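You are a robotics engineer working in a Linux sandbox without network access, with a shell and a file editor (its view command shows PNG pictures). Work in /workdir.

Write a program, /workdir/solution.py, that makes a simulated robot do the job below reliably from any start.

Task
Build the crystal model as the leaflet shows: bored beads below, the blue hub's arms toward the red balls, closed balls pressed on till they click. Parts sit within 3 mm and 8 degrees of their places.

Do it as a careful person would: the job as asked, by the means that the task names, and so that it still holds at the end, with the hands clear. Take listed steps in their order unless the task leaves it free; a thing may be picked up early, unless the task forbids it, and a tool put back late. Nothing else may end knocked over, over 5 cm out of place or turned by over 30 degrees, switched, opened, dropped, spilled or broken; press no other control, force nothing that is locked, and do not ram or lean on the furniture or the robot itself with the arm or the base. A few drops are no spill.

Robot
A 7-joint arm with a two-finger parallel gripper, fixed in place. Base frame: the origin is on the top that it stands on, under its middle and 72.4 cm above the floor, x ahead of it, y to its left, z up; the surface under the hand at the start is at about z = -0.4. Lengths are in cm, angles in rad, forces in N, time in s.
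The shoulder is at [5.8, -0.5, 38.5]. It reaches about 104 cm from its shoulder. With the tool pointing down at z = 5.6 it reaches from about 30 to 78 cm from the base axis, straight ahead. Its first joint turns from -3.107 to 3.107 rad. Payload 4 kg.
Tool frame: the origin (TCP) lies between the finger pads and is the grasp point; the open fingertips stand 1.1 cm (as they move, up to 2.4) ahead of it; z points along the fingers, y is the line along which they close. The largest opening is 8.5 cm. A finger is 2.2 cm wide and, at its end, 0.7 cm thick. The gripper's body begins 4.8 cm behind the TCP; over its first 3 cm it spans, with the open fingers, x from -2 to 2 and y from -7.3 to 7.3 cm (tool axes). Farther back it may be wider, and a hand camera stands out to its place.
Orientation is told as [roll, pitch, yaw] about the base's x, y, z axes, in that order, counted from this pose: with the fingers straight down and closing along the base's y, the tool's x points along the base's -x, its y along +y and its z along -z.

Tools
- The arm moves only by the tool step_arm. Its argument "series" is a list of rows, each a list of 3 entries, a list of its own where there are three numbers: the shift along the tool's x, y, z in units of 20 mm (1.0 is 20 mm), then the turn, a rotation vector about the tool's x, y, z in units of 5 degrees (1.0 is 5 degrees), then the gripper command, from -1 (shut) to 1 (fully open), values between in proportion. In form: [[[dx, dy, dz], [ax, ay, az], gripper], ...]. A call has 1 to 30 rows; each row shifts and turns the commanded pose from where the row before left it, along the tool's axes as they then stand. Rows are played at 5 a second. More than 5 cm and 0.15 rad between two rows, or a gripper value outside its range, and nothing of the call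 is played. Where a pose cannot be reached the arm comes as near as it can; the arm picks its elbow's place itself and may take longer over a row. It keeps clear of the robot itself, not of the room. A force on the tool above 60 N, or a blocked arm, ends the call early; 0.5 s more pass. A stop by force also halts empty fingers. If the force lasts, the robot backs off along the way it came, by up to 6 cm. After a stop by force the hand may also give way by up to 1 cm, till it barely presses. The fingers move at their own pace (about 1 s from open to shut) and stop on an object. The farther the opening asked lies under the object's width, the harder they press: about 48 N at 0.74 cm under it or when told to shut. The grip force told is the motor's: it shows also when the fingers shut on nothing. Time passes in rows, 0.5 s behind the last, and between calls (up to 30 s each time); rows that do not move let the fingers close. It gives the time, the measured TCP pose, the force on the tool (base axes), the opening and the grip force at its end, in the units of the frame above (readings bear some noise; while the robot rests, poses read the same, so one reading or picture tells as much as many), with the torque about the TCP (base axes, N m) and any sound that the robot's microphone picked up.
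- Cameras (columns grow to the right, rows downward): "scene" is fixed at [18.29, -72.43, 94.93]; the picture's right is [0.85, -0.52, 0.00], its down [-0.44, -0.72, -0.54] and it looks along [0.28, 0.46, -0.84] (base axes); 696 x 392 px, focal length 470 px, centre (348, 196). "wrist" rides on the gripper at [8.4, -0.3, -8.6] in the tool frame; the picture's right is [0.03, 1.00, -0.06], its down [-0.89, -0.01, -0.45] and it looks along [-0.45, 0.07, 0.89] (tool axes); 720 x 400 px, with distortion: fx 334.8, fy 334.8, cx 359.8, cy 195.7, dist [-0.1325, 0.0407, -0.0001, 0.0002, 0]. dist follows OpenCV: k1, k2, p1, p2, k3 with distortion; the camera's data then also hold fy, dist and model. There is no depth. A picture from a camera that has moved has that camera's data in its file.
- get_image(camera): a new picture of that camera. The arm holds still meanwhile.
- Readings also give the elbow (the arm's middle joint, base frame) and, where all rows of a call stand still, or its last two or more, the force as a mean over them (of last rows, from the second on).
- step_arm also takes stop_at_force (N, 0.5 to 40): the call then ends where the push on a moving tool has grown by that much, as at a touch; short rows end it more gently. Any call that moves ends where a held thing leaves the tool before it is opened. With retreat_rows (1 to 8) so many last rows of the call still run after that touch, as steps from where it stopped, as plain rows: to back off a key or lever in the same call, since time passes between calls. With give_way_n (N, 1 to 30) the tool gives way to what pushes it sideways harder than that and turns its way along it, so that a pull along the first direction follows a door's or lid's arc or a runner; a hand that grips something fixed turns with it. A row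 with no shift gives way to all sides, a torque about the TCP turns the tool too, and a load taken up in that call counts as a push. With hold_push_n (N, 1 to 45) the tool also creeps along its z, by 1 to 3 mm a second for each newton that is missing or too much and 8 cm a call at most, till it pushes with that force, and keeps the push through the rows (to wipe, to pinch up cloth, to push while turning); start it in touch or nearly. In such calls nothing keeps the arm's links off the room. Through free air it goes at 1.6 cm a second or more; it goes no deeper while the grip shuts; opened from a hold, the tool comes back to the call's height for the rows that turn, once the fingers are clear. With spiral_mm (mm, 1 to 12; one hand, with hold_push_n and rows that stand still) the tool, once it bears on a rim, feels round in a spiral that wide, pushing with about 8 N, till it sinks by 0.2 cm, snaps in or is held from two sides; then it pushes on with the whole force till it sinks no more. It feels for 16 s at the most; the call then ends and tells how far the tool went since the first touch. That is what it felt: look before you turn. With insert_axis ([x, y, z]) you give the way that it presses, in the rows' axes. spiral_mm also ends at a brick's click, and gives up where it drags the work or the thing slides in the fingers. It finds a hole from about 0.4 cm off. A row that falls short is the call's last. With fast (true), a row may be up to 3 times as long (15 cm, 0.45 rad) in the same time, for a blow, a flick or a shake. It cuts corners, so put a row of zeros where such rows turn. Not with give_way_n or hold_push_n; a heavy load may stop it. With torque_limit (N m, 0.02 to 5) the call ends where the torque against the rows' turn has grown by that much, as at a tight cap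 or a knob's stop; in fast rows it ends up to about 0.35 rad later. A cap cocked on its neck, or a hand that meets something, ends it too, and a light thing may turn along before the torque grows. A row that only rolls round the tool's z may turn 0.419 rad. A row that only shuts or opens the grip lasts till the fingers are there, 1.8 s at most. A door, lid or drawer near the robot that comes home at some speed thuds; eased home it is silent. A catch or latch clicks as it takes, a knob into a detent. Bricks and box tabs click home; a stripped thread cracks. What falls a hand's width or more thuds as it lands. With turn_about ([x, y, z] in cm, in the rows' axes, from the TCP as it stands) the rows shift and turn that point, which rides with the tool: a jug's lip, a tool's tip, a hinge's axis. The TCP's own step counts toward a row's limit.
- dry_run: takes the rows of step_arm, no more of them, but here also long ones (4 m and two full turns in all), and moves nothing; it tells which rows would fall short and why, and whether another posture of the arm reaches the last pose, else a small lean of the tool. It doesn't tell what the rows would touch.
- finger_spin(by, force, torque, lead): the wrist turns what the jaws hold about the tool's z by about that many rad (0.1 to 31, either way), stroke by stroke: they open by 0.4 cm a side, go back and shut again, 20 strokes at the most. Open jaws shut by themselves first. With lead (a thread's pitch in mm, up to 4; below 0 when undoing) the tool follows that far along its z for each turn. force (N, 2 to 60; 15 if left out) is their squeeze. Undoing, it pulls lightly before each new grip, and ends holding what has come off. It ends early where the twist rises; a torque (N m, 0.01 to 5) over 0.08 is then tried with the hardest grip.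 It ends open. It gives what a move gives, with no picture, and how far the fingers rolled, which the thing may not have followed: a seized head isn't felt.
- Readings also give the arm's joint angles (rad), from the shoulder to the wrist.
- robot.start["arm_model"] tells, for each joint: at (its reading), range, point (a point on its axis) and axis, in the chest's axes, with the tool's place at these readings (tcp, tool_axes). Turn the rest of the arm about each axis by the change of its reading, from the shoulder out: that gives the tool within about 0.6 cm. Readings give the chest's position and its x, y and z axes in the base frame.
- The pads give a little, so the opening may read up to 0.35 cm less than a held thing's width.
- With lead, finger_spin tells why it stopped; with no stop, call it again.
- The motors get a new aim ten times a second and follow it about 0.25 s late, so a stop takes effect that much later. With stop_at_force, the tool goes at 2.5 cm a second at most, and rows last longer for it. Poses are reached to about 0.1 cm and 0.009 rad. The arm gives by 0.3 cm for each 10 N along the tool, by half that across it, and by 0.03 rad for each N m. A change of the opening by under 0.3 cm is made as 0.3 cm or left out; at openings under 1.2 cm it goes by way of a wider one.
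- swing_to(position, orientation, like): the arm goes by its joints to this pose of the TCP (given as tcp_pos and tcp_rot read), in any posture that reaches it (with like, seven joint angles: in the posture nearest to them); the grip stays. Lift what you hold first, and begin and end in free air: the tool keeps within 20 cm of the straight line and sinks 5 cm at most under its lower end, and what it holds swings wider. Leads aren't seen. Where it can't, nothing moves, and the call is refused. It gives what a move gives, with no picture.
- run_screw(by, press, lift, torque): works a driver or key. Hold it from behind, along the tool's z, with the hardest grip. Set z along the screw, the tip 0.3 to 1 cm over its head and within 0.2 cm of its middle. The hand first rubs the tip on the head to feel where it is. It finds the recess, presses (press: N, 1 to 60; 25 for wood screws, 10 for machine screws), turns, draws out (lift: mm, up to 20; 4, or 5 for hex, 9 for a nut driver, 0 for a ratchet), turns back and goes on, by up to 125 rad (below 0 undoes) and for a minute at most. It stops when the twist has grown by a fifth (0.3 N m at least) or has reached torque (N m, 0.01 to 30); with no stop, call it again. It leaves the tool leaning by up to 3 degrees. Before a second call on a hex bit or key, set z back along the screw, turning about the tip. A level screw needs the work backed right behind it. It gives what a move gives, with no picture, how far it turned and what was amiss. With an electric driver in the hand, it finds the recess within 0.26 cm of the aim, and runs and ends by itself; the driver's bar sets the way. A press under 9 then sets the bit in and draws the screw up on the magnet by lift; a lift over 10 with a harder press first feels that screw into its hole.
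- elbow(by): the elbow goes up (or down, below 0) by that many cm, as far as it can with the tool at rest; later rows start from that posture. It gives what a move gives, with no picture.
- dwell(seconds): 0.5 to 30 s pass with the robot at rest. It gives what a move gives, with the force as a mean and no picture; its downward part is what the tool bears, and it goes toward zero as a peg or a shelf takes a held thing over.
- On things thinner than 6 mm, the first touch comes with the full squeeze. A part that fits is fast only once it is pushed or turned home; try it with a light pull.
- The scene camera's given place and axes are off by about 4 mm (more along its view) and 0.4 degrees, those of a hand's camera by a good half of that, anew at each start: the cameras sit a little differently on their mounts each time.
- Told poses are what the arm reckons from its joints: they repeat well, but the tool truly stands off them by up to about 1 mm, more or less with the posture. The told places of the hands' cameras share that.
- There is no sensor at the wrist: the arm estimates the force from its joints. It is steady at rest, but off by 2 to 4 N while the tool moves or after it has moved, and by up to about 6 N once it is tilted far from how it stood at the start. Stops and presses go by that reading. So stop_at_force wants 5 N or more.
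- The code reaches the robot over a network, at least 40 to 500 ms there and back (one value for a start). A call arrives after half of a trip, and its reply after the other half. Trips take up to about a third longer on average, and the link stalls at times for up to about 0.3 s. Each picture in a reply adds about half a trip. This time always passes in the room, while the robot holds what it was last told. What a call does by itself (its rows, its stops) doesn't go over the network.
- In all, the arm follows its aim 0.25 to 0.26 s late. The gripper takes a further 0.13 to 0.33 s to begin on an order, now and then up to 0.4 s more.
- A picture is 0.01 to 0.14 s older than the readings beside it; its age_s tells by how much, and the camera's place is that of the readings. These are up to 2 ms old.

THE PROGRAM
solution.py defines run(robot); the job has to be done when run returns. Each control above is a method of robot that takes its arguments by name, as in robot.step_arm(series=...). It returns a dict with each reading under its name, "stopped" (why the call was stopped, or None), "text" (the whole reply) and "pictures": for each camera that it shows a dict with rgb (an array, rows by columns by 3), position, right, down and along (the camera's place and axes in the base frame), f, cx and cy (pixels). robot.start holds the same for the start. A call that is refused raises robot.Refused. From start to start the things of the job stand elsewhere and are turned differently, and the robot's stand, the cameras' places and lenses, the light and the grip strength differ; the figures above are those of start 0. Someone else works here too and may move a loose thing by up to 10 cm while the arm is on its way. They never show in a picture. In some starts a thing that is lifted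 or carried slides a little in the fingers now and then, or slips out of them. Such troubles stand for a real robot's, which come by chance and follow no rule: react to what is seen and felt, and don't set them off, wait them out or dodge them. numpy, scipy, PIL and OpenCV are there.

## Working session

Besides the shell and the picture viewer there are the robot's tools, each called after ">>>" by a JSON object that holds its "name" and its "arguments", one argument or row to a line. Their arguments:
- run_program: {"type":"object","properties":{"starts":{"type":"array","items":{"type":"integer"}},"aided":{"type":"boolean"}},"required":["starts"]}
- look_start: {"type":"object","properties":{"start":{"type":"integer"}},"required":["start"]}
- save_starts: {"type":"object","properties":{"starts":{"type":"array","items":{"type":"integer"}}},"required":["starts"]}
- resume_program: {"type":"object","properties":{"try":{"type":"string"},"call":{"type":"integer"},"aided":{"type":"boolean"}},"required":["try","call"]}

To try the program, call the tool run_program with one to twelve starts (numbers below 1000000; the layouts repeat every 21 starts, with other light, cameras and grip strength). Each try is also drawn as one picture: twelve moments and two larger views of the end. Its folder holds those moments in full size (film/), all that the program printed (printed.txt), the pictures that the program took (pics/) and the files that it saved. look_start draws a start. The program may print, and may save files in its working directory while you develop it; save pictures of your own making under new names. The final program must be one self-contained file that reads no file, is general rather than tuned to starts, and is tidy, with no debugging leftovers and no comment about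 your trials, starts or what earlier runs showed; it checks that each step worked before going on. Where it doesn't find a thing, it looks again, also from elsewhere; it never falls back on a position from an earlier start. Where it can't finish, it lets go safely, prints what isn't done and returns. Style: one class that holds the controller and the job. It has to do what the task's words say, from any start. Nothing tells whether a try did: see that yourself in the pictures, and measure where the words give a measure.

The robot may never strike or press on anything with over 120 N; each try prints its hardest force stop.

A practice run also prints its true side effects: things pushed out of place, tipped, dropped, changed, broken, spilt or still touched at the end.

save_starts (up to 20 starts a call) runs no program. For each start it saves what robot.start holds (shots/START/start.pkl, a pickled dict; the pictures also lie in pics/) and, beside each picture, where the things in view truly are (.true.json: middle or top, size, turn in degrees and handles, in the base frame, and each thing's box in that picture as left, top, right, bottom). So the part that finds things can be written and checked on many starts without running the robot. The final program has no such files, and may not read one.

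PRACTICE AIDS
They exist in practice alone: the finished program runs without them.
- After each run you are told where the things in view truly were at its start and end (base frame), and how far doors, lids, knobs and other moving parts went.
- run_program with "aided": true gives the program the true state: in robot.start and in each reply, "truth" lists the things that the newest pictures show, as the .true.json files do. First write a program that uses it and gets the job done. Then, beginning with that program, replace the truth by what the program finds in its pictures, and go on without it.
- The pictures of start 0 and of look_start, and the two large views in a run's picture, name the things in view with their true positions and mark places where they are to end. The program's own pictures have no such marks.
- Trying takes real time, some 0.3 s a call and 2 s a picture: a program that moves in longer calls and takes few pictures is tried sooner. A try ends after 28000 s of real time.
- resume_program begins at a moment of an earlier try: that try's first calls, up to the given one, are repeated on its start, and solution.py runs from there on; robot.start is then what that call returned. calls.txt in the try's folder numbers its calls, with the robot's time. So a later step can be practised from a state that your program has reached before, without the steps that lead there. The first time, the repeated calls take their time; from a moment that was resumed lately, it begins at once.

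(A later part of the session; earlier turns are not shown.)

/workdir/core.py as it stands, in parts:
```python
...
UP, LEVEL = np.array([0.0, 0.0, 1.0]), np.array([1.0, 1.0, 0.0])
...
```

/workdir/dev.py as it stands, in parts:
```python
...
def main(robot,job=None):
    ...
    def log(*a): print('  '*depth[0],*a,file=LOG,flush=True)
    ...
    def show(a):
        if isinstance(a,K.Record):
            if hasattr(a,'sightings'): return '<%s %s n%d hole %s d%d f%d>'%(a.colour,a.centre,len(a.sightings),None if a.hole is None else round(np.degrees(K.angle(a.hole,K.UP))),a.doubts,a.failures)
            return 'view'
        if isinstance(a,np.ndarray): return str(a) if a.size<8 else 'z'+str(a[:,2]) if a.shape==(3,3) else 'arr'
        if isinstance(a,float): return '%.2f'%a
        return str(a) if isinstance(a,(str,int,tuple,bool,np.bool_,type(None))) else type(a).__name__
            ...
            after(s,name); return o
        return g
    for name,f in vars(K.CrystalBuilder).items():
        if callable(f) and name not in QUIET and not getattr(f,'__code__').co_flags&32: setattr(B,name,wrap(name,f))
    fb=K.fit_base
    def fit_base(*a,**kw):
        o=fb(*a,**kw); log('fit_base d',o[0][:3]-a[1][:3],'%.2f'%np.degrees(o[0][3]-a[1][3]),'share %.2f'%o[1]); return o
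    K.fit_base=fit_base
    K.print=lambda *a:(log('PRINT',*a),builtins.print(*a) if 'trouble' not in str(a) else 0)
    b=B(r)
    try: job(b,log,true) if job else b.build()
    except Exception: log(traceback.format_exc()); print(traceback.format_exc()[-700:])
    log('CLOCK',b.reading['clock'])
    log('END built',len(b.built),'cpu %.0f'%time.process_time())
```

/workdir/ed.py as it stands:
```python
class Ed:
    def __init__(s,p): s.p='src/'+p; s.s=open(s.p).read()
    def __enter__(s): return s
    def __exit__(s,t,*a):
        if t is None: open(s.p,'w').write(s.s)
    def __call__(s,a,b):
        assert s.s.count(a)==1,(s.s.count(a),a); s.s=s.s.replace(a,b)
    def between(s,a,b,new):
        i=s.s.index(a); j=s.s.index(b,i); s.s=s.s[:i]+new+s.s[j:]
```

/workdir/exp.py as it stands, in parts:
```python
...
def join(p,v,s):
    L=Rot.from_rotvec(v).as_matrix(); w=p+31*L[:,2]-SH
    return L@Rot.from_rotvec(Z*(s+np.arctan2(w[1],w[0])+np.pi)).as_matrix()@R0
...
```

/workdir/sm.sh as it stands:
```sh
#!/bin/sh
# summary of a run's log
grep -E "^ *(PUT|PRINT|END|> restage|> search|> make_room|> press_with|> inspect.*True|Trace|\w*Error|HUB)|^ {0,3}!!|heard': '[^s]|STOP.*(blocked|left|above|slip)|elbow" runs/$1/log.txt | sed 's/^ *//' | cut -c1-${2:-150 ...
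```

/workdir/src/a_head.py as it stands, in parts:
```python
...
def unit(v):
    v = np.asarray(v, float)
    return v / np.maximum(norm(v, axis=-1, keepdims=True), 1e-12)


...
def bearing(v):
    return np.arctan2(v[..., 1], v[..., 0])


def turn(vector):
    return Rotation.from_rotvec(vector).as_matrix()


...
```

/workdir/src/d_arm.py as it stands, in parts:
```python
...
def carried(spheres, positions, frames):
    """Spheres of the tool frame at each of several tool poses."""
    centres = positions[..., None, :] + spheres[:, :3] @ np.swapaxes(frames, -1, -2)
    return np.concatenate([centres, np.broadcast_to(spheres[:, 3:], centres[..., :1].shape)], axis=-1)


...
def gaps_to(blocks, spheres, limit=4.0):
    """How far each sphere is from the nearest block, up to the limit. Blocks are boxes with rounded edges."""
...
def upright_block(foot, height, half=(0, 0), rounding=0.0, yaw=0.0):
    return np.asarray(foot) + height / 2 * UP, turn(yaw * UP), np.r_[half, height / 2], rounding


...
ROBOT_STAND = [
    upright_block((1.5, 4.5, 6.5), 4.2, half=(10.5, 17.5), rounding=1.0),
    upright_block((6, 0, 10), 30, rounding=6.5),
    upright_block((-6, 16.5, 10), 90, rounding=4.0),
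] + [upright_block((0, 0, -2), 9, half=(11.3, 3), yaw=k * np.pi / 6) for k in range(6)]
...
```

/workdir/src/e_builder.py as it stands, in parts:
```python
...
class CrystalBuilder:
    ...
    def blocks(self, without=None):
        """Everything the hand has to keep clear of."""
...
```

>>> {"name": "run_program", "arguments": {
  "starts": [0,1,2,13,14,4],
  "aided": true
}}

```text
start 0: the program ran to its end; ended at 176 s after 137 calls; force stops 0; side effects: none; picture: runs/011_start0/film.png
truly, at the start (base frame, cm): crystal model base middle [48.7, -30.7, 6.8], turned 172.0 degrees; green bead middle [20.6, -17.0, 2.3], turned 86.0 degrees; green bead middle [33.2, -37.7, 1.1], turned 2.0 degrees; green bead middle [65.2, -26.6, 2.3], turned 82.0 degrees; green bead middle [96.5, -27.3, 1.1], turned 148.0 degrees; red bead middle [13.2, -39.9, 0.9], turned 87.0 degrees; blue hub middle [91.6, -22.3, 3.2], turned 5.0 degrees; green ball middle [25.9, -30.8, 2.4], turned -135.0 degrees; green ball middle [7.6, -23.6, 2.4], turned -45.0 degrees; green ball middle [70.0, -18.0, 1.2], turned -81.0 degrees; green ball middle [62.4, -35.3, 1.2], turned 13.0 degrees; red ball middle [29.8, -12.4, 1.0], turned -34.0 degrees; red ball middle [20.9, -22.2, 2.2], turned -12.0 degrees; red ball middle [27.7, -25.7, 2.2], turned -93.0 degrees; red ball middle [74.2, -22.2, 2.2], turned -93.0 degrees; red ball middle [67.8, -36.9, 1.0], turned -149.0 degrees
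truly, at the end (base frame, cm): crystal model base middle [48.7, -30.7, 6.8], turned 172.0 degrees; green bead middle [52.9, -36.3, 4.0], turned 107.0 degrees; green bead middle [44.5, -25.1, 4.0], turned 35.0 degrees; green bead middle [43.0, -34.9, 4.0], turned 83.0 degrees; green bead middle [96.5, -27.3, 1.1], turned 148.0 degrees; red bead middle [48.6, -30.7, 4.0], turned 138.0 degrees; blue hub middle [91.6, -22.3, 3.2], turned 5.0 degrees; green ball middle [25.9, -30.8, 2.4], turned -135.0 degrees; green ball middle [7.6, -23.6, 2.4], turned -45.0 degrees; green ball middle [70.0, -18.0, 1.2], turned -81.0 degrees; green ball middle [62.4, -35.3, 1.2], turned 13.0 degrees; red ball middle [29.8, -12.4, 1.0], turned -34.0 degrees; red ball middle [20.9, -22.2, 2.2], turned -12.0 degrees; red ball middle [27.7, -25.7, 2.2], turned -93.0 degrees; red ball middle [74.2, -22.2, 2.2], turned -93.0 degrees; red ball middle [67.8, -36.9, 1.0], turned -149.0 degrees
^^^^^^^^^^^^^^^^^
  File "/workdir/dev.py", line 59, in g
    try: o=f(s,*a,**kw)
           ~^^^^^^^^^^^
  File "/workdir/core.py", line 1369, in fetch
    self.make_room(part)
    ~~~~~~~~~~~~~~^^^^^^
  File "/workdir/dev.py", line 59, in g
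    try: o=f(s,*a,**kw)
           ~^^^^^^^^^^^
  File "/workdir/core.py", line 1308, in make_room
    if self.restage(other):
       ~~~~~~~~~~~~^^^^^^^
  File "/workdir/dev.py", line 59, in g
    try: o=f(s,*a,**kw)
           ~^^^^^^^^^^^
  File "/workdir/core.py", line 1292, in restage
    for amount in turns + [0.0] * (turns[0] > 0):
                          ~~~~~~^~~~~~~~~~~~~~~~
TypeError: can't multiply sequence by non-int of type 'numpy.bool'

start 1: the program ran to its end; ended at 193 s after 122 calls; force stops 0; side effects: none; picture: runs/011_start1/film.png
truly, at the start (base frame, cm): crystal model base middle [37.0, -28.3, 6.4], turned -6.0 degrees; green bead middle [11.6, -32.4, 0.7], turned 131.0 degrees; green bead middle [20.3, -22.1, 1.9], turned -47.0 degrees; green bead middle [27.5, -40.3, 0.7], turned 73.0 degrees; green bead middle [38.5, -40.6, 0.7], turned -156.0 degrees; red bead middle [5.7, -39.5, 0.5], turned 177.0 degrees; blue hub middle [55.3, -43.5, 2.8], turned -98.0 degrees; green ball middle [0.0, -26.6, 2.0], turned 145.0 degrees; green ball middle [6.7, -16.6, 2.0], turned 118.0 degrees; green ball middle [47.1, -33.4, 0.8], turned -86.0 degrees; green ball middle [71.5, -42.2, 0.8], turned -180.0 degrees; red ball middle [15.2, -16.7, 1.8], turned -119.0 degrees; red ball middle [0.8, -37.2, 0.6], turned -165.0 degrees; red ball middle [79.6, -33.6, 0.6], turned 82.0 degrees; red ball middle [58.9, -37.2, 1.8], turned -142.0 degrees; red ball middle [54.4, -19.9, 0.6], turned 63.0 degrees
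truly, at the end (base frame, cm): crystal model base middle [37.0, -28.3, 6.4], turned -6.0 degrees; green bead middle [6.6, -34.5, 0.8], turned 122.0 degrees; green bead middle [41.4, -33.7, 3.6], turned -41.0 degrees; green bead middle [31.5, -32.7, 3.6], turned 104.0 degrees; green bead middle [32.6, -22.8, 3.6], turned -146.0 degrees; red bead middle [37.0, -28.3, 3.6], turned -143.0 degrees; blue hub middle [55.3, -43.5, 2.8], turned -98.0 degrees; green ball middle [0.0, -26.6, 2.0], turned 145.0 degrees; green ball middle [6.7, -16.6, 2.0], turned 118.0 degrees; green ball middle [47.1, -33.4, 0.8], turned -86.0 degrees; green ball middle [71.5, -42.2, 0.8], turned -180.0 degrees; red ball middle [15.2, -16.7, 1.8], turned -119.0 degrees; red ball middle [0.8, -37.2, 0.6], turned -165.0 degrees; red ball middle [79.6, -33.6, 0.6], turned 82.0 degrees; red ball middle [58.9, -37.2, 1.8], turned -142.0 degrees; red ball middle [54.4, -19.9, 0.6], turned 63.0 degrees
^^^^^^
  File "/workdir/core.py", line 1501, in put_on
    self.fetch(colour, kind, STEEP_GRASPS if rod in SIDES else LEVEL_GRASPS)
    ~~~~~~~~~~^^^^^^^^^^^^^^^^^^^^^^^^^^^^^^^^^^^^^^^^^^^^^^^^^^^^^^^^^^^^^^
  File "/workdir/dev.py", line 59, in g
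    try: o=f(s,*a,**kw)
           ~^^^^^^^^^^^
  File "/workdir/core.py", line 1366, in fetch
    if self.restage(part):
       ~~~~~~~~~~~~^^^^^^
  File "/workdir/dev.py", line 59, in g
    try: o=f(s,*a,**kw)
           ~^^^^^^^^^^^
  File "/workdir/core.py", line 1292, in restage
    for amount in turns + [0.0] * (turns[0] > 0):
                          ~~~~~~^~~~~~~~~~~~~~~~
TypeError: can't multiply sequence by non-int of type 'numpy.bool'

start 2: the program ran to its end; ended at 136 s after 110 calls; force stops 0; side effects: none; picture: runs/011_start2/film.png
truly, at the start (base frame, cm): crystal model base middle [31.6, -31.1, 6.6], turned -21.0 degrees; green bead middle [-8.8, -23.4, 1.0], turned 77.0 degrees; green bead middle [15.8, -17.4, 1.0], turned -45.0 degrees; green bead middle [26.4, -43.8, 1.0], turned -124.0 degrees; green bead middle [68.8, -51.8, 1.0], turned -130.0 degrees; blue hub middle [48.6, -49.9, 3.0], turned 87.0 degrees; green ball middle [12.1, -41.7, 1.0], turned -148.0 degrees; green ball middle [-8.2, -35.3, 1.0], turned -48.0 degrees; green ball middle [70.3, -31.1, 1.0], turned -79.0 degrees; green ball middle [59.0, -50.3, 1.0], turned -30.0 degrees; red ball middle [-1.0, -38.6, 0.8], turned 166.0 degrees; red ball middle [42.9, -30.4, 0.8], turned -117.0 degrees; red ball middle [62.0, -38.7, 2.0], turned 73.0 degrees; red ball middle [58.4, -34.7, 2.0], turned 68.0 degrees; peg board middle [58.0, -38.6, 1.1], turned -17.0 degrees; peg board middle [8.3, -25.3, 0.5], turned -19.0 degrees
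truly, at the end (base frame, cm): crystal model base middle [31.6, -31.1, 6.6], turned -21.0 degrees; green bead middle [34.5, -37.6, 3.8], turned 154.0 degrees; green bead middle [25.2, -34.0, 3.8], turned -37.0 degrees; green bead middle [68.8, -51.8, 1.0], turned -130.0 degrees; red bead middle [31.7, -31.1, 3.8], turned -29.0 degrees; blue hub middle [48.6, -49.9, 3.0], turned 87.0 degrees; green ball middle [12.1, -41.7, 1.0], turned -148.0 degrees; green ball middle [-8.2, -35.3, 1.0], turned -48.0 degrees; green ball middle [70.3, -31.1, 1.0], turned -79.0 degrees; green ball middle [59.0, -50.3, 1.0], turned -30.0 degrees; red ball middle [14.5, -33.3, 2.0], turned 76.0 degrees; red ball middle [-1.0, -38.6, 0.8], turned 166.0 degrees; red ball middle [42.9, -30.4, 0.8], turned -117.0 degrees; red ball middle [62.0, -38.7, 2.0], turned 73.0 degrees; red ball middle [58.4, -34.7, 2.0], turned 68.0 degrees; peg board middle [58.0, -38.6, 1.1], turned -17.0 degrees
^^^^^^
  File "/workdir/core.py", line 1501, in put_on
    self.fetch(colour, kind, STEEP_GRASPS if rod in SIDES else LEVEL_GRASPS)
    ~~~~~~~~~~^^^^^^^^^^^^^^^^^^^^^^^^^^^^^^^^^^^^^^^^^^^^^^^^^^^^^^^^^^^^^^
  File "/workdir/dev.py", line 59, in g
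    try: o=f(s,*a,**kw)
           ~^^^^^^^^^^^
  File "/workdir/core.py", line 1366, in fetch
    if self.restage(part):
       ~~~~~~~~~~~~^^^^^^
  File "/workdir/dev.py", line 59, in g
    try: o=f(s,*a,**kw)
           ~^^^^^^^^^^^
  File "/workdir/core.py", line 1292, in restage
    for amount in turns + [0.0] * (turns[0] > 0):
                          ~~~~~~^~~~~~~~~~~~~~~~
TypeError: can't multiply sequence by non-int of type 'numpy.bool'

start 13: the program ran to its end; ended at 96 s after 30 calls; force stops 0; side effects: none; picture: runs/011_start13/film.png
truly, at the start (base frame, cm): crystal model base middle [52.8, -17.0, 7.0], turned -52.0 degrees; green bead middle [41.1, -0.5, 1.3], turned -90.0 degrees; green bead middle [15.4, -30.9, 1.3], turned 25.0 degrees; green bead middle [48.0, -4.4, 1.3], turned 114.0 degrees; green bead middle [67.9, -3.0, 2.5], turned 105.0 degrees; red bead middle [35.8, -3.6, 1.1], turned 90.0 degrees; blue hub middle [82.1, -2.2, 4.6], turned 62.0 degrees; green ball middle [30.6, -29.1, 1.4], turned -78.0 degrees; green ball middle [36.5, -24.2, 1.4], turned 133.0 degrees; green ball middle [77.9, 6.2, 2.6], turned 114.0 degrees; green ball middle [81.9, -16.7, 1.4], turned -116.0 degrees; red ball middle [10.0, -26.4, 1.2], turned 180.0 degrees; red ball middle [57.0, 2.6, 1.2], turned 33.0 degrees; red ball middle [73.6, -16.7, 1.2], turned 131.0 degrees; red ball middle [67.7, -17.5, 1.2], turned 178.0 degrees; red ball middle [66.6, 4.1, 2.4], turned 75.0 degrees
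truly, at the end (base frame, cm): crystal model base middle [52.8, -17.0, 7.0], turned -52.0 degrees; green bead middle [41.1, -0.5, 1.3], turned -90.0 degrees; green bead middle [15.4, -30.9, 1.3], turned 25.0 degrees; green bead middle [48.0, -4.4, 1.3], turned 114.0 degrees; green bead middle [67.9, -3.0, 2.5], turned 105.0 degrees; red bead middle [35.8, -3.6, 1.1], turned 90.0 degrees; blue hub middle [82.1, -2.2, 4.6], turned 62.0 degrees; green ball middle [30.6, -29.1, 1.4], turned -78.0 degrees; green ball middle [36.5, -24.2, 1.4], turned 133.0 degrees; green ball middle [77.9, 6.2, 2.6], turned 114.0 degrees; green ball middle [81.9, -16.7, 1.4], turned -116.0 degrees; red ball middle [10.0, -26.4, 1.2], turned 180.0 degrees; red ball middle [57.0, 2.6, 1.2], turned 33.0 degrees; red ball middle [73.6, -16.7, 1.2], turned 131.0 degrees; red ball middle [67.7, -17.5, 1.2], turned 178.0 degrees; red ball middle [66.6, 4.1, 2.4], turned 75.0 degrees
Not done: the base was not found; no red bead on the rod at (0, 0); no green bead on the rod at (5, 5); no green bead on the rod at (-5, 5); no green bead on the rod at (-5, -5); no green bead on the rod at (5, -5); no blue hub on the rod at (0, 0); no red ball on the rod at (5, 0); no red ball on the rod at (0, 5); no red ball on the rod at (-5, 0); no red ball on the rod at (0, -5); no red ball on the rod at (0, 0); no green ball on the rod at (5, 5); no green ball on the rod at (-5, 5); no green ball on the rod at (-5, -5); no green ball on the rod at (5, -5)

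start 14: the program ran to its end; ended at 188 s after 133 calls; force stops 0; side effects: none; picture: runs/011_start14/film.png
truly, at the start (base frame, cm): crystal model base middle [53.0, 6.9, 7.0], turned 41.0 degrees; green bead middle [53.4, -8.8, 1.4], turned 45.0 degrees; green bead middle [32.5, -10.5, 2.6], turned 87.0 degrees; green bead middle [44.2, -13.5, 1.4], turned 169.0 degrees; green bead middle [80.0, 28.6, 2.6], turned -109.0 degrees; red bead middle [41.8, 16.1, 1.2], turned -76.0 degrees; blue hub middle [60.1, 27.5, 2.1], turned -9.0 degrees; green ball middle [37.3, 4.6, 2.7], turned 137.0 degrees; green ball middle [39.0, -17.9, 1.5], turned 125.0 degrees; green ball middle [71.4, 30.1, 2.7], turned -6.0 degrees; green ball middle [81.9, 39.3, 1.5], turned -111.0 degrees; red ball middle [30.3, 6.9, 1.3], turned -141.0 degrees; red ball middle [32.3, -15.1, 2.5], turned 6.0 degrees; red ball middle [91.6, 22.3, 1.3], turned -144.0 degrees; red ball middle [62.9, 16.9, 2.5], turned 155.0 degrees; red ball middle [74.9, 12.4, 1.3], turned -109.0 degrees
truly, at the end (base frame, cm): crystal model base middle [53.0, 6.9, 7.0], turned 41.0 degrees; green bead middle [53.5, 14.0, 4.2], turned 89.0 degrees; green bead middle [52.5, -0.1, 4.2], turned 99.0 degrees; green bead middle [45.9, 7.5, 4.2], turned -156.0 degrees; green bead middle [60.0, 6.5, 4.2], turned -147.0 degrees; red bead middle [53.0, 7.0, 4.2], turned -88.0 degrees; blue hub middle [60.1, 27.5, 2.1], turned -9.0 degrees; green ball middle [37.3, 4.6, 2.7], turned 137.0 degrees; green ball middle [39.0, -17.9, 1.5], turned 125.0 degrees; green ball middle [71.4, 30.1, 2.7], turned -6.0 degrees; green ball middle [81.9, 39.3, 1.5], turned -111.0 degrees; red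 ball middle [30.3, 6.9, 1.3], turned -141.0 degrees; red ball middle [32.3, -15.1, 2.5], turned 6.0 degrees; red ball middle [91.6, 22.3, 1.3], turned -144.0 degrees; red ball middle [62.9, 16.9, 2.5], turned 155.0 degrees; red ball middle [74.9, 12.4, 1.3], turned -109.0 degrees
^^^^^^
  File "/workdir/core.py", line 1501, in put_on
    self.fetch(colour, kind, STEEP_GRASPS if rod in SIDES else LEVEL_GRASPS)
    ~~~~~~~~~~^^^^^^^^^^^^^^^^^^^^^^^^^^^^^^^^^^^^^^^^^^^^^^^^^^^^^^^^^^^^^^
  File "/workdir/dev.py", line 59, in g
    try: o=f(s,*a,**kw)
           ~^^^^^^^^^^^
  File "/workdir/core.py", line 1366, in fetch
    if self.restage(part):
       ~~~~~~~~~~~~^^^^^^
  File "/workdir/dev.py", line 59, in g
    try: o=f(s,*a,**kw)
           ~^^^^^^^^^^^
  File "/workdir/core.py", line 1292, in restage
    for amount in turns + [0.0] * (turns[0] > 0):
                          ~~~~~~^~~~~~~~~~~~~~~~
TypeError: can't multiply sequence by non-int of type 'numpy.bool'

start 4: the program ran to its end; ended at 136 s after 105 calls; force stops 0; side effects: none; picture: runs/011_start4/film.png
truly, at the start (base frame, cm): crystal model base middle [59.3, -18.1, 6.4], turned 26.0 degrees; green bead middle [35.6, -29.5, 0.8], turned 23.0 degrees; green bead middle [34.3, -5.6, 0.8], turned 31.0 degrees; green bead middle [26.1, -28.8, 0.8], turned -120.0 degrees; green bead middle [58.3, -0.5, 0.8], turned 22.0 degrees; red bead middle [44.6, -27.6, 0.6], turned 26.0 degrees; blue hub middle [76.5, -14.7, 4.0], turned -158.0 degrees; green ball middle [18.9, -30.8, 0.8], turned 34.0 degrees; green ball middle [15.7, -25.3, 0.8], turned 105.0 degrees; green ball middle [94.1, -16.3, 0.8], turned -143.0 degrees; green ball middle [67.8, 0.1, 0.8], turned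 58.0 degrees; red ball middle [40.1, -4.4, 0.6], turned 167.0 degrees; red ball middle [38.1, -22.1, 1.8], turned -25.0 degrees; red ball middle [74.2, -8.1, 1.8], turned -1.0 degrees; red ball middle [98.4, -7.0, 0.6], turned -62.0 degrees; red ball middle [47.8, -1.3, 0.6], turned 149.0 degrees
truly, at the end (base frame, cm): crystal model base middle [59.3, -18.1, 6.4], turned 26.0 degrees; green bead middle [52.6, -15.8, 3.6], turned 50.0 degrees; green bead middle [34.3, -5.6, 0.8], turned 31.0 degrees; green bead middle [57.0, -24.8, 3.6], turned -113.0 degrees; green bead middle [61.7, -11.4, 3.6], turned -26.0 degrees; red bead middle [59.3, -18.1, 3.6], turned 28.0 degrees; blue hub middle [76.5, -14.7, 4.0], turned -158.0 degrees; green ball middle [18.9, -30.8, 0.8], turned 34.0 degrees; green ball middle [15.7, -25.3, 0.8], turned 105.0 degrees; green ball middle [94.1, -16.3, 0.8], turned -143.0 degrees; green ball middle [67.8, 0.1, 0.8], turned 58.0 degrees; red ball middle [40.1, -4.4, 0.6], turned 167.0 degrees; red ball middle [38.1, -22.1, 1.8], turned -25.0 degrees; red ball middle [74.2, -8.1, 1.8], turned -1.0 degrees; red ball middle [98.4, -7.0, 0.6], turned -62.0 degrees; red ball middle [47.8, -1.3, 0.6], turned 149.0 degrees
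^^^^^^
  File "/workdir/core.py", line 1501, in put_on
    self.fetch(colour, kind, STEEP_GRASPS if rod in SIDES else LEVEL_GRASPS)
    ~~~~~~~~~~^^^^^^^^^^^^^^^^^^^^^^^^^^^^^^^^^^^^^^^^^^^^^^^^^^^^^^^^^^^^^^
  File "/workdir/dev.py", line 59, in g
    try: o=f(s,*a,**kw)
           ~^^^^^^^^^^^
  File "/workdir/core.py", line 1366, in fetch
    if self.restage(part):
       ~~~~~~~~~~~~^^^^^^
  File "/workdir/dev.py", line 59, in g
    try: o=f(s,*a,**kw)
           ~^^^^^^^^^^^
  File "/workdir/core.py", line 1292, in restage
    for amount in turns + [0.0] * (turns[0] > 0):
                          ~~~~~~^~~~~~~~~~~~~~~~
TypeError: can't multiply sequence by non-int of type 'numpy.bool'
```

```bash
cd /workdir && python3 - <<'E'
from ed import Ed
with Ed('e_builder.py') as r:
    r.between('        turns = [norm(needed)]','            grasps = (grasp for','''        amounts = [0.0] if part.colour == "blue" else [1.9, 1.55, 1.2, 0.85, 0.0]
        for amount in [norm(needed)] + [a for a in amounts if a < norm(needed)]:
            then = turn(amount * unit(needed))
''')
    r('''        blocks = ROBOT_STAND + self.walls + [upright_block((self.table - 50) * UP, 50, half=(200, 200))]
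''','''        blocks = ROBOT_STAND + [upright_block((self.table - 50) * UP, 50, half=(200, 200))]
        arm = self.arm_spheres(*self.aim)
        for way, distance in self.walls:
            distance = max(distance, max(arm[:, :3] @ way + arm[:, 3]) + 3)
            blocks.append(upright_block(way * (distance + 50), 200, half=(50, 200), yaw=bearing(way)))
''')
    r('''    def gaps(self, positions, frames, gap=None, without=None):
        """Clearances of hand and forearm at these poses: as it is now, or empty and opened to a gap."""
''','''    def arm_spheres(self, positions, frames, gap=None):
        """Hand and forearm at these poses: the hand as it is now, or empty and opened to a gap."""
''')
    r('''        forearm = np.insert(forearm, 3, 5.5, axis=-1)
        return gaps_to(self.blocks(without), np.concatenate([carried(spheres, positions, frames), forearm], -2))
''','''        return np.concatenate([carried(spheres, positions, frames), np.insert(forearm, 3, 5.5, axis=-1)], axis=-2)

    def gaps(self, positions, frames, gap=None, without=None):
        return gaps_to(self.blocks(without), self.arm_spheres(positions, frames, gap))
''')
with Ed('d_arm.py') as r:
    r('''"""Where walls may stand: past both ends of the strip, and on the robot's other side."""''','''"""Directions and distances where walls may stand: past the strip's ends and on the robot's other side."""''')
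    r('''    faces = [(along''','''    return [(along''')
    r('''    return [upright_block(way * (far + 50), 200, (50, 200), yaw=bearing(way)) for way, far in faces]
''','')
E
sed -i 's/print(traceback.format_exc()\[-700:\])/print(traceback.format_exc()[-160:])/' dev.py
sed -i "s/builtins.print(\*a) if 'trouble' not in str(a) else 0/builtins.print(str(a[0])[:90])/" dev.py
sh build.sh; python3 -c "import core"; grep -h -B1 -A1 elbow runs/011_start1/log.txt runs/011_start14/log.txt| cut -c1-190 | head -30; sh sm.sh 011_start1; sh sm.sh 011_start2; sh sm.sh 011_start4
```

```text
   > look_at [75.96 24.    2.  ] 4.90 0.20 42
     #17 elbow {'by': 2.9185592748297893} [53.1, 18.75, 30.43] [0.288, 0.578, -0.353, 1.464, 0.433, 1.178, 2.372] None
     #19 t25 17 [75.54, 15.62, 32.63] [-0.244, 0.583, -2.169] F [-2.3, -0.3, -1.0] g 8.53 0.0 q [-0.1  1.  -0.2  0.7 -0.5  1.4  1.1]  
--
     > pick <red [41.81 16.14  1.13] n3 hole 2 d0 f1> generator
       #24 elbow {'by': 2.740986133309292} [74.15, 24.47, 31.03] [0.59, 0.881, 0.307, 0.899, 0.063, 1.077, -2.197] None
       #26 t42 20 [41.77, 16.14, 9.75] [0.0, 0.002, -2.224] F [-1.1, -0.6, -1.0] g 8.53 0.0 q [ 0.1  0.8 -0.4  2.   0.7  0.5 -0.1]  
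!! a part is not where it was
> restage <green [  6.54 -34.55   0.81] n3 hole 54 d0 f1>
Traceback (most recent call last):
TypeError: can't multiply sequence by non-int of type 'numpy.bool'
END built 4 cpu 8
#19 elbow {'by': 3.262237376615232} [39.77, -27.31, 30.36] [-0.963, 0.435, -0.4, 1.693, 0.19, 1.054, 2.248] None
#26 elbow {'by': 3.1256683992096583} [57.39, -37.84, 30.78] [-0.389, 0.817, 0.356, 0.983, -0.07, 1.279, -2.498] None
> restage <green [ 68.71 -51.83   1.23] n3 hole 1 d0 f1>
Traceback (most recent call last):
TypeError: can't multiply sequence by non-int of type 'numpy.bool'
END built 4 cpu 7
#2 elbow {'by': 4.539195748910387} [53.99, 6.33, 32.04] [-0.073, 0.51, -0.316, 1.494, 0.166, 1.162, 2.871] None
#62 t85 3 [61.52, -11.43, 9.13] [-0.002, 0.0, 2.386] F [1.9, 0.0, 0.0] g 2.21 0.1 q  STOP stopped in row 3: the held thing left the tool; the commande
> restage <green [34.3  -5.6   0.78] n5 hole 90 d0 f1>
Traceback (most recent call last):
TypeError: can't multiply sequence by non-int of type 'numpy.bool'
END built 4 cpu 8
```

>>> {"name": "run_program", "arguments": {
  "starts": [0,13],
  "aided": true
}}

```text
start 0: the program ran to its end; ended at 1013 s after 822 calls; force stops 0; side effects: none; picture: runs/012_start0/film.png
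truly, at the start (base frame, cm): crystal model base middle [48.7, -30.7, 6.8], turned 172.0 degrees; green bead middle [20.6, -17.0, 2.3], turned 86.0 degrees; green bead middle [33.2, -37.7, 1.1], turned 2.0 degrees; green bead middle [65.2, -26.6, 2.3], turned 82.0 degrees; green bead middle [96.5, -27.3, 1.1], turned 148.0 degrees; red bead middle [13.2, -39.9, 0.9], turned 87.0 degrees; blue hub middle [91.6, -22.3, 3.2], turned 5.0 degrees; green ball middle [25.9, -30.8, 2.4], turned -135.0 degrees; green ball middle [7.6, -23.6, 2.4], turned -45.0 degrees; green ball middle [70.0, -18.0, 1.2], turned -81.0 degrees; green ball middle [62.4, -35.3, 1.2], turned 13.0 degrees; red ball middle [29.8, -12.4, 1.0], turned -34.0 degrees; red ball middle [20.9, -22.2, 2.2], turned -12.0 degrees; red ball middle [27.7, -25.7, 2.2], turned -93.0 degrees; red ball middle [74.2, -22.2, 2.2], turned -93.0 degrees; red ball middle [67.8, -36.9, 1.0], turned -149.0 degrees
truly, at the end (base frame, cm): crystal model base middle [48.7, -30.7, 6.8], turned 172.0 degrees; green bead middle [52.9, -36.4, 4.0], turned 92.0 degrees; green bead middle [44.4, -25.1, 4.0], turned 39.0 degrees; green bead middle [43.0, -35.0, 4.0], turned 53.0 degrees; green bead middle [54.3, -26.5, 4.0], turned -137.0 degrees; red bead middle [48.7, -30.7, 4.0], turned 142.0 degrees; blue hub middle [48.7, -30.7, 8.9], turned -8.0 degrees; green ball middle [43.0, -35.0, 14.0], turned -126.0 degrees; green ball middle [54.3, -26.5, 14.0], turned 8.0 degrees; green ball middle [52.9, -36.4, 14.0], turned -105.0 degrees; green ball middle [44.4, -25.1, 14.0], turned 11.0 degrees; red ball middle [48.0, -35.7, 9.0], turned 42.0 degrees; red ball middle [48.7, -30.7, 14.0], turned 0.0 degrees; red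 ball middle [43.7, -30.0, 9.0], turned -156.0 degrees; red ball middle [53.6, -31.4, 9.0], turned -170.0 degrees; red ball middle [49.4, -25.8, 9.0], turned -14.0 degrees
The model is built.

start 13: the program ran to its end; ended at 1320 s after 1031 calls; force stops 0; side effects: none; picture: runs/012_start13/film.png
truly, at the start (base frame, cm): crystal model base middle [52.8, -17.0, 7.0], turned -52.0 degrees; green bead middle [41.1, -0.5, 1.3], turned -90.0 degrees; green bead middle [15.4, -30.9, 1.3], turned 25.0 degrees; green bead middle [48.0, -4.4, 1.3], turned 114.0 degrees; green bead middle [67.9, -3.0, 2.5], turned 105.0 degrees; red bead middle [35.8, -3.6, 1.1], turned 90.0 degrees; blue hub middle [82.1, -2.2, 4.6], turned 62.0 degrees; green ball middle [30.6, -29.1, 1.4], turned -78.0 degrees; green ball middle [36.5, -24.2, 1.4], turned 133.0 degrees; green ball middle [77.9, 6.2, 2.6], turned 114.0 degrees; green ball middle [81.9, -16.7, 1.4], turned -116.0 degrees; red ball middle [10.0, -26.4, 1.2], turned 180.0 degrees; red ball middle [57.0, 2.6, 1.2], turned 33.0 degrees; red ball middle [73.6, -16.7, 1.2], turned 131.0 degrees; red ball middle [67.7, -17.5, 1.2], turned 178.0 degrees; red ball middle [66.6, 4.1, 2.4], turned 75.0 degrees
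truly, at the end (base frame, cm): crystal model base middle [52.8, -17.0, 7.0], turned -52.0 degrees; green bead middle [45.8, -16.1, 4.2], turned -110.0 degrees; green bead middle [59.8, -18.0, 4.2], turned 87.0 degrees; green bead middle [53.7, -10.0, 4.2], turned 71.0 degrees; green bead middle [51.9, -24.0, 4.2], turned 96.0 degrees; red bead middle [52.8, -17.0, 4.2], turned 78.0 degrees; blue hub middle [52.8, -17.0, 9.1], turned 37.0 degrees; green ball middle [45.8, -16.1, 14.2], turned -49.0 degrees; green ball middle [53.7, -10.0, 14.2], turned 159.0 degrees; green ball middle [51.9, -24.0, 14.2], turned 88.0 degrees; green ball middle [59.8, -17.9, 14.2], turned 93.0 degrees; red ball middle [55.8, -21.0, 9.2], turned -132.0 degrees; red ball middle [56.7, -14.0, 9.2], turned 41.0 degrees; red ball middle [49.7, -13.1, 9.2], turned 132.0 degrees; red ball middle [52.8, -17.0, 14.2], turned -3.0 degrees; red ball middle [48.8, -20.1, 9.2], turned 117.0 degrees
The model is built.
```

```bash
cd /workdir; sh sm.sh 012_start0 130| grep -v elbow; echo; sh sm.sh 012_start13 130| grep -v elbow; echo; grep -B16 -A14 "left the tool" runs/011_start4/log.txt | cut -c1-170
```

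```text
> inspect <green [ 62.35 -35.37   1.16] n7 hole None d0 f0> True
> inspect <green [ 25.86 -30.82   2.29] n8 hole None d0 f0> True
> inspect <green [ 69.98 -17.95   1.05] n9 hole None d0 f0> True
> restage <green [ 96.53 -27.3    0.98] n5 hole 88 d0 f1>
> make_room <green [ 96.53 -27.3    0.98] n5 hole 88 d0 f1>
> restage <blue [ 91.67 -22.28   3.12] n5 hole None d0 f0>
PUT <blue [ 30.07 -37.71   2.81] n1 hole None d0 f0> TRUE blue hub err [ 0.07 -0.11 -0.39] yaw -35.0 tilt 0
> restage <green [ 96.54 -27.35   1.02] n8 hole 88 d0 f2>
PUT <green [ 22.58 -37.57   0.79] n1 hole None d0 f0> TRUE green bead err [ 0.18  0.23 -0.31] yaw -151.0 tilt 90
> inspect <green [  7.62 -23.63   2.29] n9 hole None d0 f0> True
> restage <green [ 22.47 -37.7    1.1 ] n2 hole 88 d0 f1>
PUT <green [ 62.38 -18.31   0.91] n1 hole 71 d0 f0> TRUE green bead err [ 0.38 -0.11 -0.19] yaw -117.0 tilt 106
> restage <green [ 62.23 -18.26   1.21] n2 hole 71 d0 f1>
PUT <green [ 60.86 -17.7    0.81] n1 hole None d0 f0> TRUE green bead err [ 0.16  0.   -0.29] yaw -104.0 tilt 72
> restage <green [ 60.77 -17.69   1.03] n2 hole 73 d0 f1>
PUT <green [ 47.53 -14.93   1.05] n1 hole None d0 f0> TRUE green bead err [-0.07 -0.03 -0.15] yaw -131.0 tilt 146
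> restage <green [ 47.63 -14.95   1.11] n2 hole 33 d0 f1>
PUT <green [ 54.99 -17.46   0.87] n1 hole None d0 f0> TRUE green bead err [ 0.09 -0.06 -0.23] yaw -104.0 tilt 72
> restage <green [ 54.96 -17.44   1.08] n2 hole 65 d0 f1>
PUT <green [ 47.5  -14.98   1.06] n1 hole None d0 f0> TRUE green bead err [-0.1   0.02 -0.14] yaw -131.0 tilt 146
> restage <green [ 47.63 -15.03   1.12] n2 hole 32 d0 f1>
PUT <green [ 54.83 -17.46   0.89] n1 hole None d0 f0> TRUE green bead err [ 0.13 -0.06 -0.21] yaw -106.0 tilt 72
> restage <green [ 54.83 -17.44   1.11] n2 hole 69 d0 f1>
PUT <red [ 29.83 -12.4    0.88] n1 hole None d0 f0> TRUE red ball err [ 0.03  0.   -0.12] yaw -34.0 tilt 0
> restage <green [ 47.52 -14.9    1.08] n2 hole 32 d0 f1>
PUT <green [ 49.95 -17.53   0.93] n1 hole None d0 f0> TRUE green bead err [ 0.15 -0.03 -0.17] yaw -110.0 tilt 72
> restage <green [ 49.93 -17.51   1.13] n2 hole 71 d0 f1>
PUT <red [ 29.82 -12.43   0.9 ] n1 hole None d0 f0> TRUE red ball err [ 0.02 -0.03 -0.1 ] yaw -34.0 tilt 0
> restage <green [ 46.55 -14.77   1.06] n2 hole 104 d0 f1>
PUT <red [ 29.87 -12.42   0.9 ] n1 hole None d0 f0> TRUE red ball err [ 0.07 -0.02 -0.1 ] yaw -34.0 tilt 0
HUB [(172.0, 0), (-8.0, 0)]
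HUB [(172.0, 0), (-8.0, 0)]
> press_with_fingertips red (-5, 0) 9.40
HUB [(172.0, 0), (-8.0, 0)]
> press_with_fingertips green (-5, 5) 14.40
> press_with_fingertips green (5, -5) 14.40
HUB [(172.0, 0), (-8.0, 0)]
PRINT The model is built.
END built 15 cpu 37

HUB [(-52.0, 0), (37.0, 0)]
HUB [(-52.0, 0), (37.0, 0)]
!! a red ball does not go on its rod
PUT <red [49.98  0.07  1.02] n1 hole None d1 f0> TRUE red ball err [-0.02 -0.13 -0.18] yaw -159.0 tilt 71
> press_with_fingertips red (0, 5) 9.40
> press_with_fingertips red (0, -5) 9.40
HUB [(-52.0, 0), (37.0, 0)]
> inspect <red [50.02  0.09  1.13] n7 hole None d1 f0> True
> restage <red [50.02  0.09  1.14] n10 hole 107 d0 f1>
PUT <red [55.56  0.19  1.08] n1 hole None d0 f0> TRUE red ball err [-0.04 -0.01 -0.12] yaw -94.0 tilt 0
> restage <red [55.56  0.17  1.09] n2 hole None d0 f1>
PUT <red [60.42  0.29  0.98] n1 hole None d0 f0> TRUE red ball err [-0.28 -0.01 -0.22] yaw -61.0 tilt 146
> restage <red [60.67  0.27  1.25] n2 hole 32 d0 f1>
PUT <red [53.18 -0.02  0.94] n1 hole 56 d0 f0> TRUE red ball err [-0.02 -0.12 -0.16] yaw -72.0 tilt 124
> restage <red [53.16 -0.01  1.07] n2 hole 56 d0 f1>
PUT <red [54.36 -0.22  0.95] n1 hole 32 d0 f0> TRUE red ball err [ 0.06 -0.12 -0.25] yaw -64.0 tilt 146
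!! a part does not show well enough
> restage <red [54.27 -0.14  1.24] n5 hole 32 d0 f1>
PUT <red [53.18  0.06  0.96] n1 hole 56 d0 f0> TRUE red ball err [-0.12 -0.14 -0.14] yaw -72.0 tilt 124
> restage <red [53.17  0.07  1.05] n2 hole 56 d0 f1>
PUT <red [53.79 -0.12  0.95] n1 hole 54 d0 f0> TRUE red ball err [-0.01 -0.12 -0.15] yaw -75.0 tilt 124
!! a part does not show well enough
> restage <red [53.77 -0.05  1.21] n4 hole 54 d0 f1>
#536 t666 1 [57.0, -0.46, 9.7] [-0.002, -0.56, 3.011] F [0.9, 0.3, -1.2] g 1.76 0.0 q  STOP stopped in row 1: the held thing left 
!! a part slipped out of the fingers
> search red
#573 t718 4 [62.0, 3.33, 19.84] [0.0, 0.001, -3.01] F [-1.3, 0.3, -0.2] g 1.76 0.1 q  STOP stopped in row 4: the held thing left t
!! a part slipped out of the fingers
> search red
!! a part does not lie as it seemed to
> restage <red [63.02  1.25  1.2 ] n3 hole 68 d0 f2>
#615 t778 9 [57.7, 2.55, 3.51] [0.0, -0.136, -3.014] F [-1.6, 0.1, 0.1] g 1.85 0.1 q  STOP stopped in row 1: the held thing left t
!! a part slipped out of the fingers
> search red
> restage <red [60.34  7.13  1.11] n3 hole 30 d0 f1>
PUT <red [50.19 -2.37  0.7 ] n1 hole None d0 f0> TRUE red ball err [-0.11 -0.07 -0.5 ] yaw 117.0 tilt 102
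> restage <red [50.24 -2.39  1.11] n2 hole None d0 f1>
PUT <red [58.11 -0.13  0.83] n1 hole None d0 f0> TRUE red ball err [ 0.01 -0.13 -0.37] yaw 49.0 tilt 75
> restage <red [58.04 -0.13  1.06] n2 hole None d0 f1>
PUT <red [51.96  0.16  0.8 ] n1 hole None d0 f0> TRUE red ball err [-0.04 -0.14 -0.4 ] yaw 16.0 tilt 0
#804 t1025 4 [80.28, -16.27, 19.9] [0.0, 0.281, 2.874] F [-1.1, -0.4, 1.0] g 2.16 0.2 q  STOP stopped in row 4: the held thing lef
!! a part slipped out of the fingers
!! a part is not where it was
!! a part does not show well enough
> restage <green [ 73.26 -12.86   1.33] n5 hole 35 d0 f1>
PUT <green [49.85 -0.06  1.28] n1 hole 103 d0 f0> TRUE green ball err [-0.15  0.04 -0.12] yaw -50.0 tilt 77
> restage <green [50.05 -0.09  1.37] n2 hole 103 d0 f1>
PUT <green [50.33  0.06  1.3 ] n1 hole None d0 f0> TRUE green ball err [-0.07 -0.04 -0.1 ] yaw -16.0 tilt 0
#907 t1156 3 [50.42, 0.04, 8.53] [-0.002, 0.002, 3.138] F [-1.1, -2.6, -0.9] g 2.24 0.1 q  STOP stopped in row 3: the held thing l
!! a part slipped out of the fingers
> search green
> restage <green [53.76 -2.59  1.29] n3 hole 80 d0 f1>
PUT <green [57.85  0.02  1.04] n1 hole None d0 f0> TRUE green ball err [-0.15 -0.08 -0.36] yaw 68.0 tilt 58
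> restage <green [57.93  0.12  1.4 ] n3 hole None d0 f1>
PUT <green [52.27 -0.15  0.61] n1 hole None d0 f0> TRUE green ball err [-0.23 -0.05 -0.79] yaw 116.0 tilt 0
HUB [(-52.0, 0), (37.0, 0)]
PRINT The model is built.
END built 15 cpu 50

       [1., 1., 1., ..., 1., 1., 1.]], shape=(400, 720), dtype=float32), f=np.float64(282.3), matrix=array([[282.3,   0. , 371.5],
       [  0. , 282.8, 202.9],
       [  0. ,   0. ,   1. ]]), dist=array([-0.1 ,  0.03,  0.  , -0.  ,  0.  ]), told=(array([ 67.43, -17.51,  27.79]), array([[-0.63, -0.77, -0.01],
       [-0.69,  0.56,  0.46],
       [-0.35,  0.29, -0.89]])), position=array([ 67.18, -17.33,  27.36]), axes=array([[-0.63, -0.77, -0.01],
       [-0.69,  0.56,  0.46],
       [-0.35,  0.29, -0.89]]), swell=np.float64(-0.11253191758781629)))
     > measure_load view
     LOAD [ 0.   -0.04  1.26] lean 0 TRUE green bead err [ 0.03  0.06 -0.01] yaw -7.0 tilt 0
     > settle [ 61.57 -11.46  17.02] z[ 0.  0. -1.] [ 0.   -0.04  1.26]
       #59 t79 1 [61.55, -11.46, 16.99] [-0.002, 0.002, 2.386] F [0.3, 0.7, -1.8] g 3.28 37.9 q   
     AT [ 61.58 -11.43  15.73] TRUE green bead err [-0.02  0.07 -2.47] yaw -7.0 tilt 0
     #60 t82 8 [61.59, -11.47, 15.39] [-0.002, 0.0, 2.386] F [0.7, 0.1, 0.4] g 3.28 38.8 q   
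     #61 img wrist
     > measure_load view
     LOAD [-0.02 -0.02  1.24] lean 0 TRUE green bead err [-0.01  0.05 -0.05] yaw -7.0 tilt 0
     #62 t85 3 [61.52, -11.43, 9.13] [-0.002, 0.0, 2.386] F [1.9, 0.0, 0.0] g 2.21 0.1 q  STOP stopped in row 3: the held thing left the tool; the commanded pose is now t
     #63 t86 1 [61.54, -11.43, 9.13] [-0.002, 0.0, 2.386] F [1.8, 0.0, 0.1] g 4.2 0.1 q   
     !! a part slipped out of the fingers
   > view_of_seated green (5, 5) 4.40
     #64 img wrist
   < view_of_seated view
 ADDED ('green', (5, 5), 4.4) TRUE green bead err [-0.1  -0.04  0.07] yaw -26.0 tilt 0 cpu 7
 > add green bead (-5, 5) 4.40
   > fetch green bead arr
     > next_part green bead
     < next_part <green [ 35.67 -29.44   0.74] n7 hole 0 d0 f0>
     > stance <green [ 35.67 -29.44   0.74] n7 hole 0 d0 f1> bead
     < stance z[0. 0. 1.]
     > pick <green [ 35.67 -29.44   0.74] n7 hole 0 d0 f1> generator
       #66 t88 4 [61.47, -11.46, 19.24] [-0.002, 0.002, 2.388] F [2.8, 0.6, 0.2] g 4.2 0.0 q   
```

```bash
cd /workdir && python3 - <<'E'
p='/workdir/dev.py'; s=open(p).read()
s=s.replace("        if isinstance(a,float): return","        if isinstance(a,tuple): return '('+','.join(show(x) for x in a)+')'\n        if isinstance(a,float): return")
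open(p,'w').write(s)
E
cat > lg.sh <<'E'
#!/bin/sh
# lg.sh RUN FROM TO : the log between two call numbers
awk -v a="#$2" -v b="#$3" '$1==a{on=1} on{print} $1==b{exit}' runs/$1/log.txt | grep -E '^ *(#|>|<|!!|[A-Z])' | grep -vE '> (measure_load|track_base|settle|stance|next_part|hover)|< hover|img' | sed 's/^ *//; s/, / /g; s/STOP stopped in/STOP/' | cut -c1-${4:-135}
E
grep -B22 "> press_with" runs/012_start0/log.txt | grep -E "^ *#.* t[0-9]|> press|LOAD" | sed 's/^ *//; s/, / /g' | cut -c1-130 | head -34;  grep -A45 "> press_with" runs/012_start0/log.txt | grep -E "^ *#.* t[0-9]|> press" | sed 's/^ *//; s/, / /g' | cut -c1-130 | head -14
```

```text
#577 t744 1 [47.88 -35.81 12.17] [-0.002 -0.009 -2.236] F [1.5 0.2 0.2] g 2.95 47.5 q   
#578 t746 9 [47.95 -35.76 10.64] [-0.004 -0.005 -2.234] F [1.6 3.2 0.2] g 2.95 48.0 q   
LOAD [0.11 0.02 1.37] lean 0 TRUE red ball err [ 0.13  0.01 -0.13] yaw 48.0 tilt 1
#580 t747 1 [47.95 -35.8 10.41] [-0.002 -0.007 -2.234] F [1.0 3.4 1.6] g 2.95 47.2 q   
> press
#581 t748 1 [47.98 -35.8 10.4] [-0.002 -0.009 -2.234] F [-1.4 5.1 9.2] g 2.95 48.3 q   
#582 t749 1 [47.99 -35.79 10.39] [0.0 -0.01 -2.234] F [-3.6 5.4 17.6] g 2.95 47.5 q   
#583 t750 1 [48.01 -35.76 10.4] [0.003 -0.011 -2.236] F [-5.5 5.5 25.7] g 2.95 47.4 q   
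#584 t751 1 [47.98 -35.75 10.24] [0.011 -0.011 -2.234] F [-5.6 5.4 31.5] g 2.95 47.6 q   
#585 t751 1 [48.0 -35.78 9.74] [0.017 -0.01 -2.236] F [-2.4 2.8 28.8] g 2.92 47.1 q   
#586 t752 1 [48.01 -35.78 9.33] [0.019 -0.011 -2.234] F [-1.0 1.9 30.1] g 2.92 46.0 q   
#587 t753 1 [47.95 -35.72 9.34] [0.017 -0.009 -2.236] F [2.2 -2.6 14.8] g 2.92 45.5 q   
#588 t754 1 [47.95 -35.73 9.36] [0.014 -0.009 -2.236] F [4.1 -2.6 7.0] g 2.92 46.1 q   
#589 t756 1 [47.93 -35.7 9.33] [0.014 -0.009 -2.237] F [0.6 -0.8 -0.1] g 3.76 0.0 q   
#590 t757 5 [47.67 -35.44 19.52] [-0.004 -0.011 -2.229] F [0.0 1.2 0.0] g 3.8 0.0 q [-1.1  0.9 -0.8  1.4  0.7  1.1  1.1]  
> press_with_fingertips red (-5 0) 9.40
#701 t880 2 [43.04 -34.83 16.89] [-0.003 -0.011 2.194] F [-0.4 -0.5 -0.2] g 3.24 43.2 q   
#702 t882 8 [43.04 -34.89 15.42] [-0.002 -0.009 2.194] F [-1.8 -1.1 1.0] g 3.24 42.9 q   
LOAD [0.14 0.   1.06] lean 1 TRUE green ball err [ 0.01 -0.09 -0.14] yaw -122.0 tilt 0
#704 t884 1 [43.04 -34.92 15.03] [-0.002 -0.009 2.185] F [-1.4 -0.1 1.4] g 3.24 42.5 q  STOP stopped in row 1: the force on the to
> press
#705 t884 1 [43.05 -34.92 15.02] [-0.002 -0.005 2.185] F [-2.7 0.1 9.6] g 3.24 42.7 q   
#706 t885 1 [43.06 -34.96 15.0] [-0.004 -0.002 2.185] F [-4.2 2.8 18.2] g 3.24 42.9 q   
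#707 t886 1 [43.05 -34.97 14.85] [-0.005 0.007 2.187] F [-3.3 1.0 22.6] g 3.24 43.0 q   
#708 t887 1 [43.1 -35.02 14.43] [-0.005 0.009 2.187] F [-2.7 0.3 23.6] g 3.2 42.8 q   
#709 t888 1 [43.11 -35.08 13.96] [-0.005 0.01 2.187] F [0.2 -0.6 22.1] g 3.2 42.1 q   
#710 t888 1 [43.06 -35.01 13.94] [-0.005 0.007 2.187] F [2.2 -3.4 10.0] g 3.2 41.6 q   
#711 t889 1 [43.05 -35.02 13.95] [-0.005 0.004 2.187] F [2.3 -2.7 5.5] g 3.2 41.6 q   
#712 t891 1 [43.05 -35.02 13.94] [-0.005 0.004 2.187] F [0.8 -1.2 -0.6] g 4.25 0.1 q   
#713 t892 3 [42.85 -34.92 19.17] [-0.002 -0.003 2.187] F [0.9 0.3 -0.7] g 4.25 0.0 q   
> press_with_fingertips green (-5 5) 14.40
#776 t960 2 [54.36 -26.43 17.01] [0.0 -0.143 2.712] F [-0.3 0.0 0.7] g 3.31 47.1 q   
#777 t963 8 [54.37 -26.45 15.33] [0.002 -0.147 2.713] F [0.3 -1.1 0.0] g 3.31 47.1 q   
LOAD [0.13 0.03 1.05] lean 8 TRUE green ball err [ 0.03 -0.07 -0.13] yaw 13.0 tilt 0
> press_with_fingertips red (-5 0) 9.40
#594 t760 1 [47.83 -35.57 20.98] [-0.018 0.002 -2.355] F [0.6 0.5 0.8] g 3.8 0.1 q   
> press_with_fingertips green (-5 5) 14.40
#716 t894 1 [43.11 -34.92 21.39] [-0.002 -0.005 2.102] F [-0.1 -0.6 -2.1] g 4.25 0.0 q   
> press_with_fingertips green (5 -5) 14.40
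#791 t974 2 [54.42 -26.55 21.37] [0.001 0.003 2.616] F [0.1 0.8 0.4] g 4.19 0.1 q   
```

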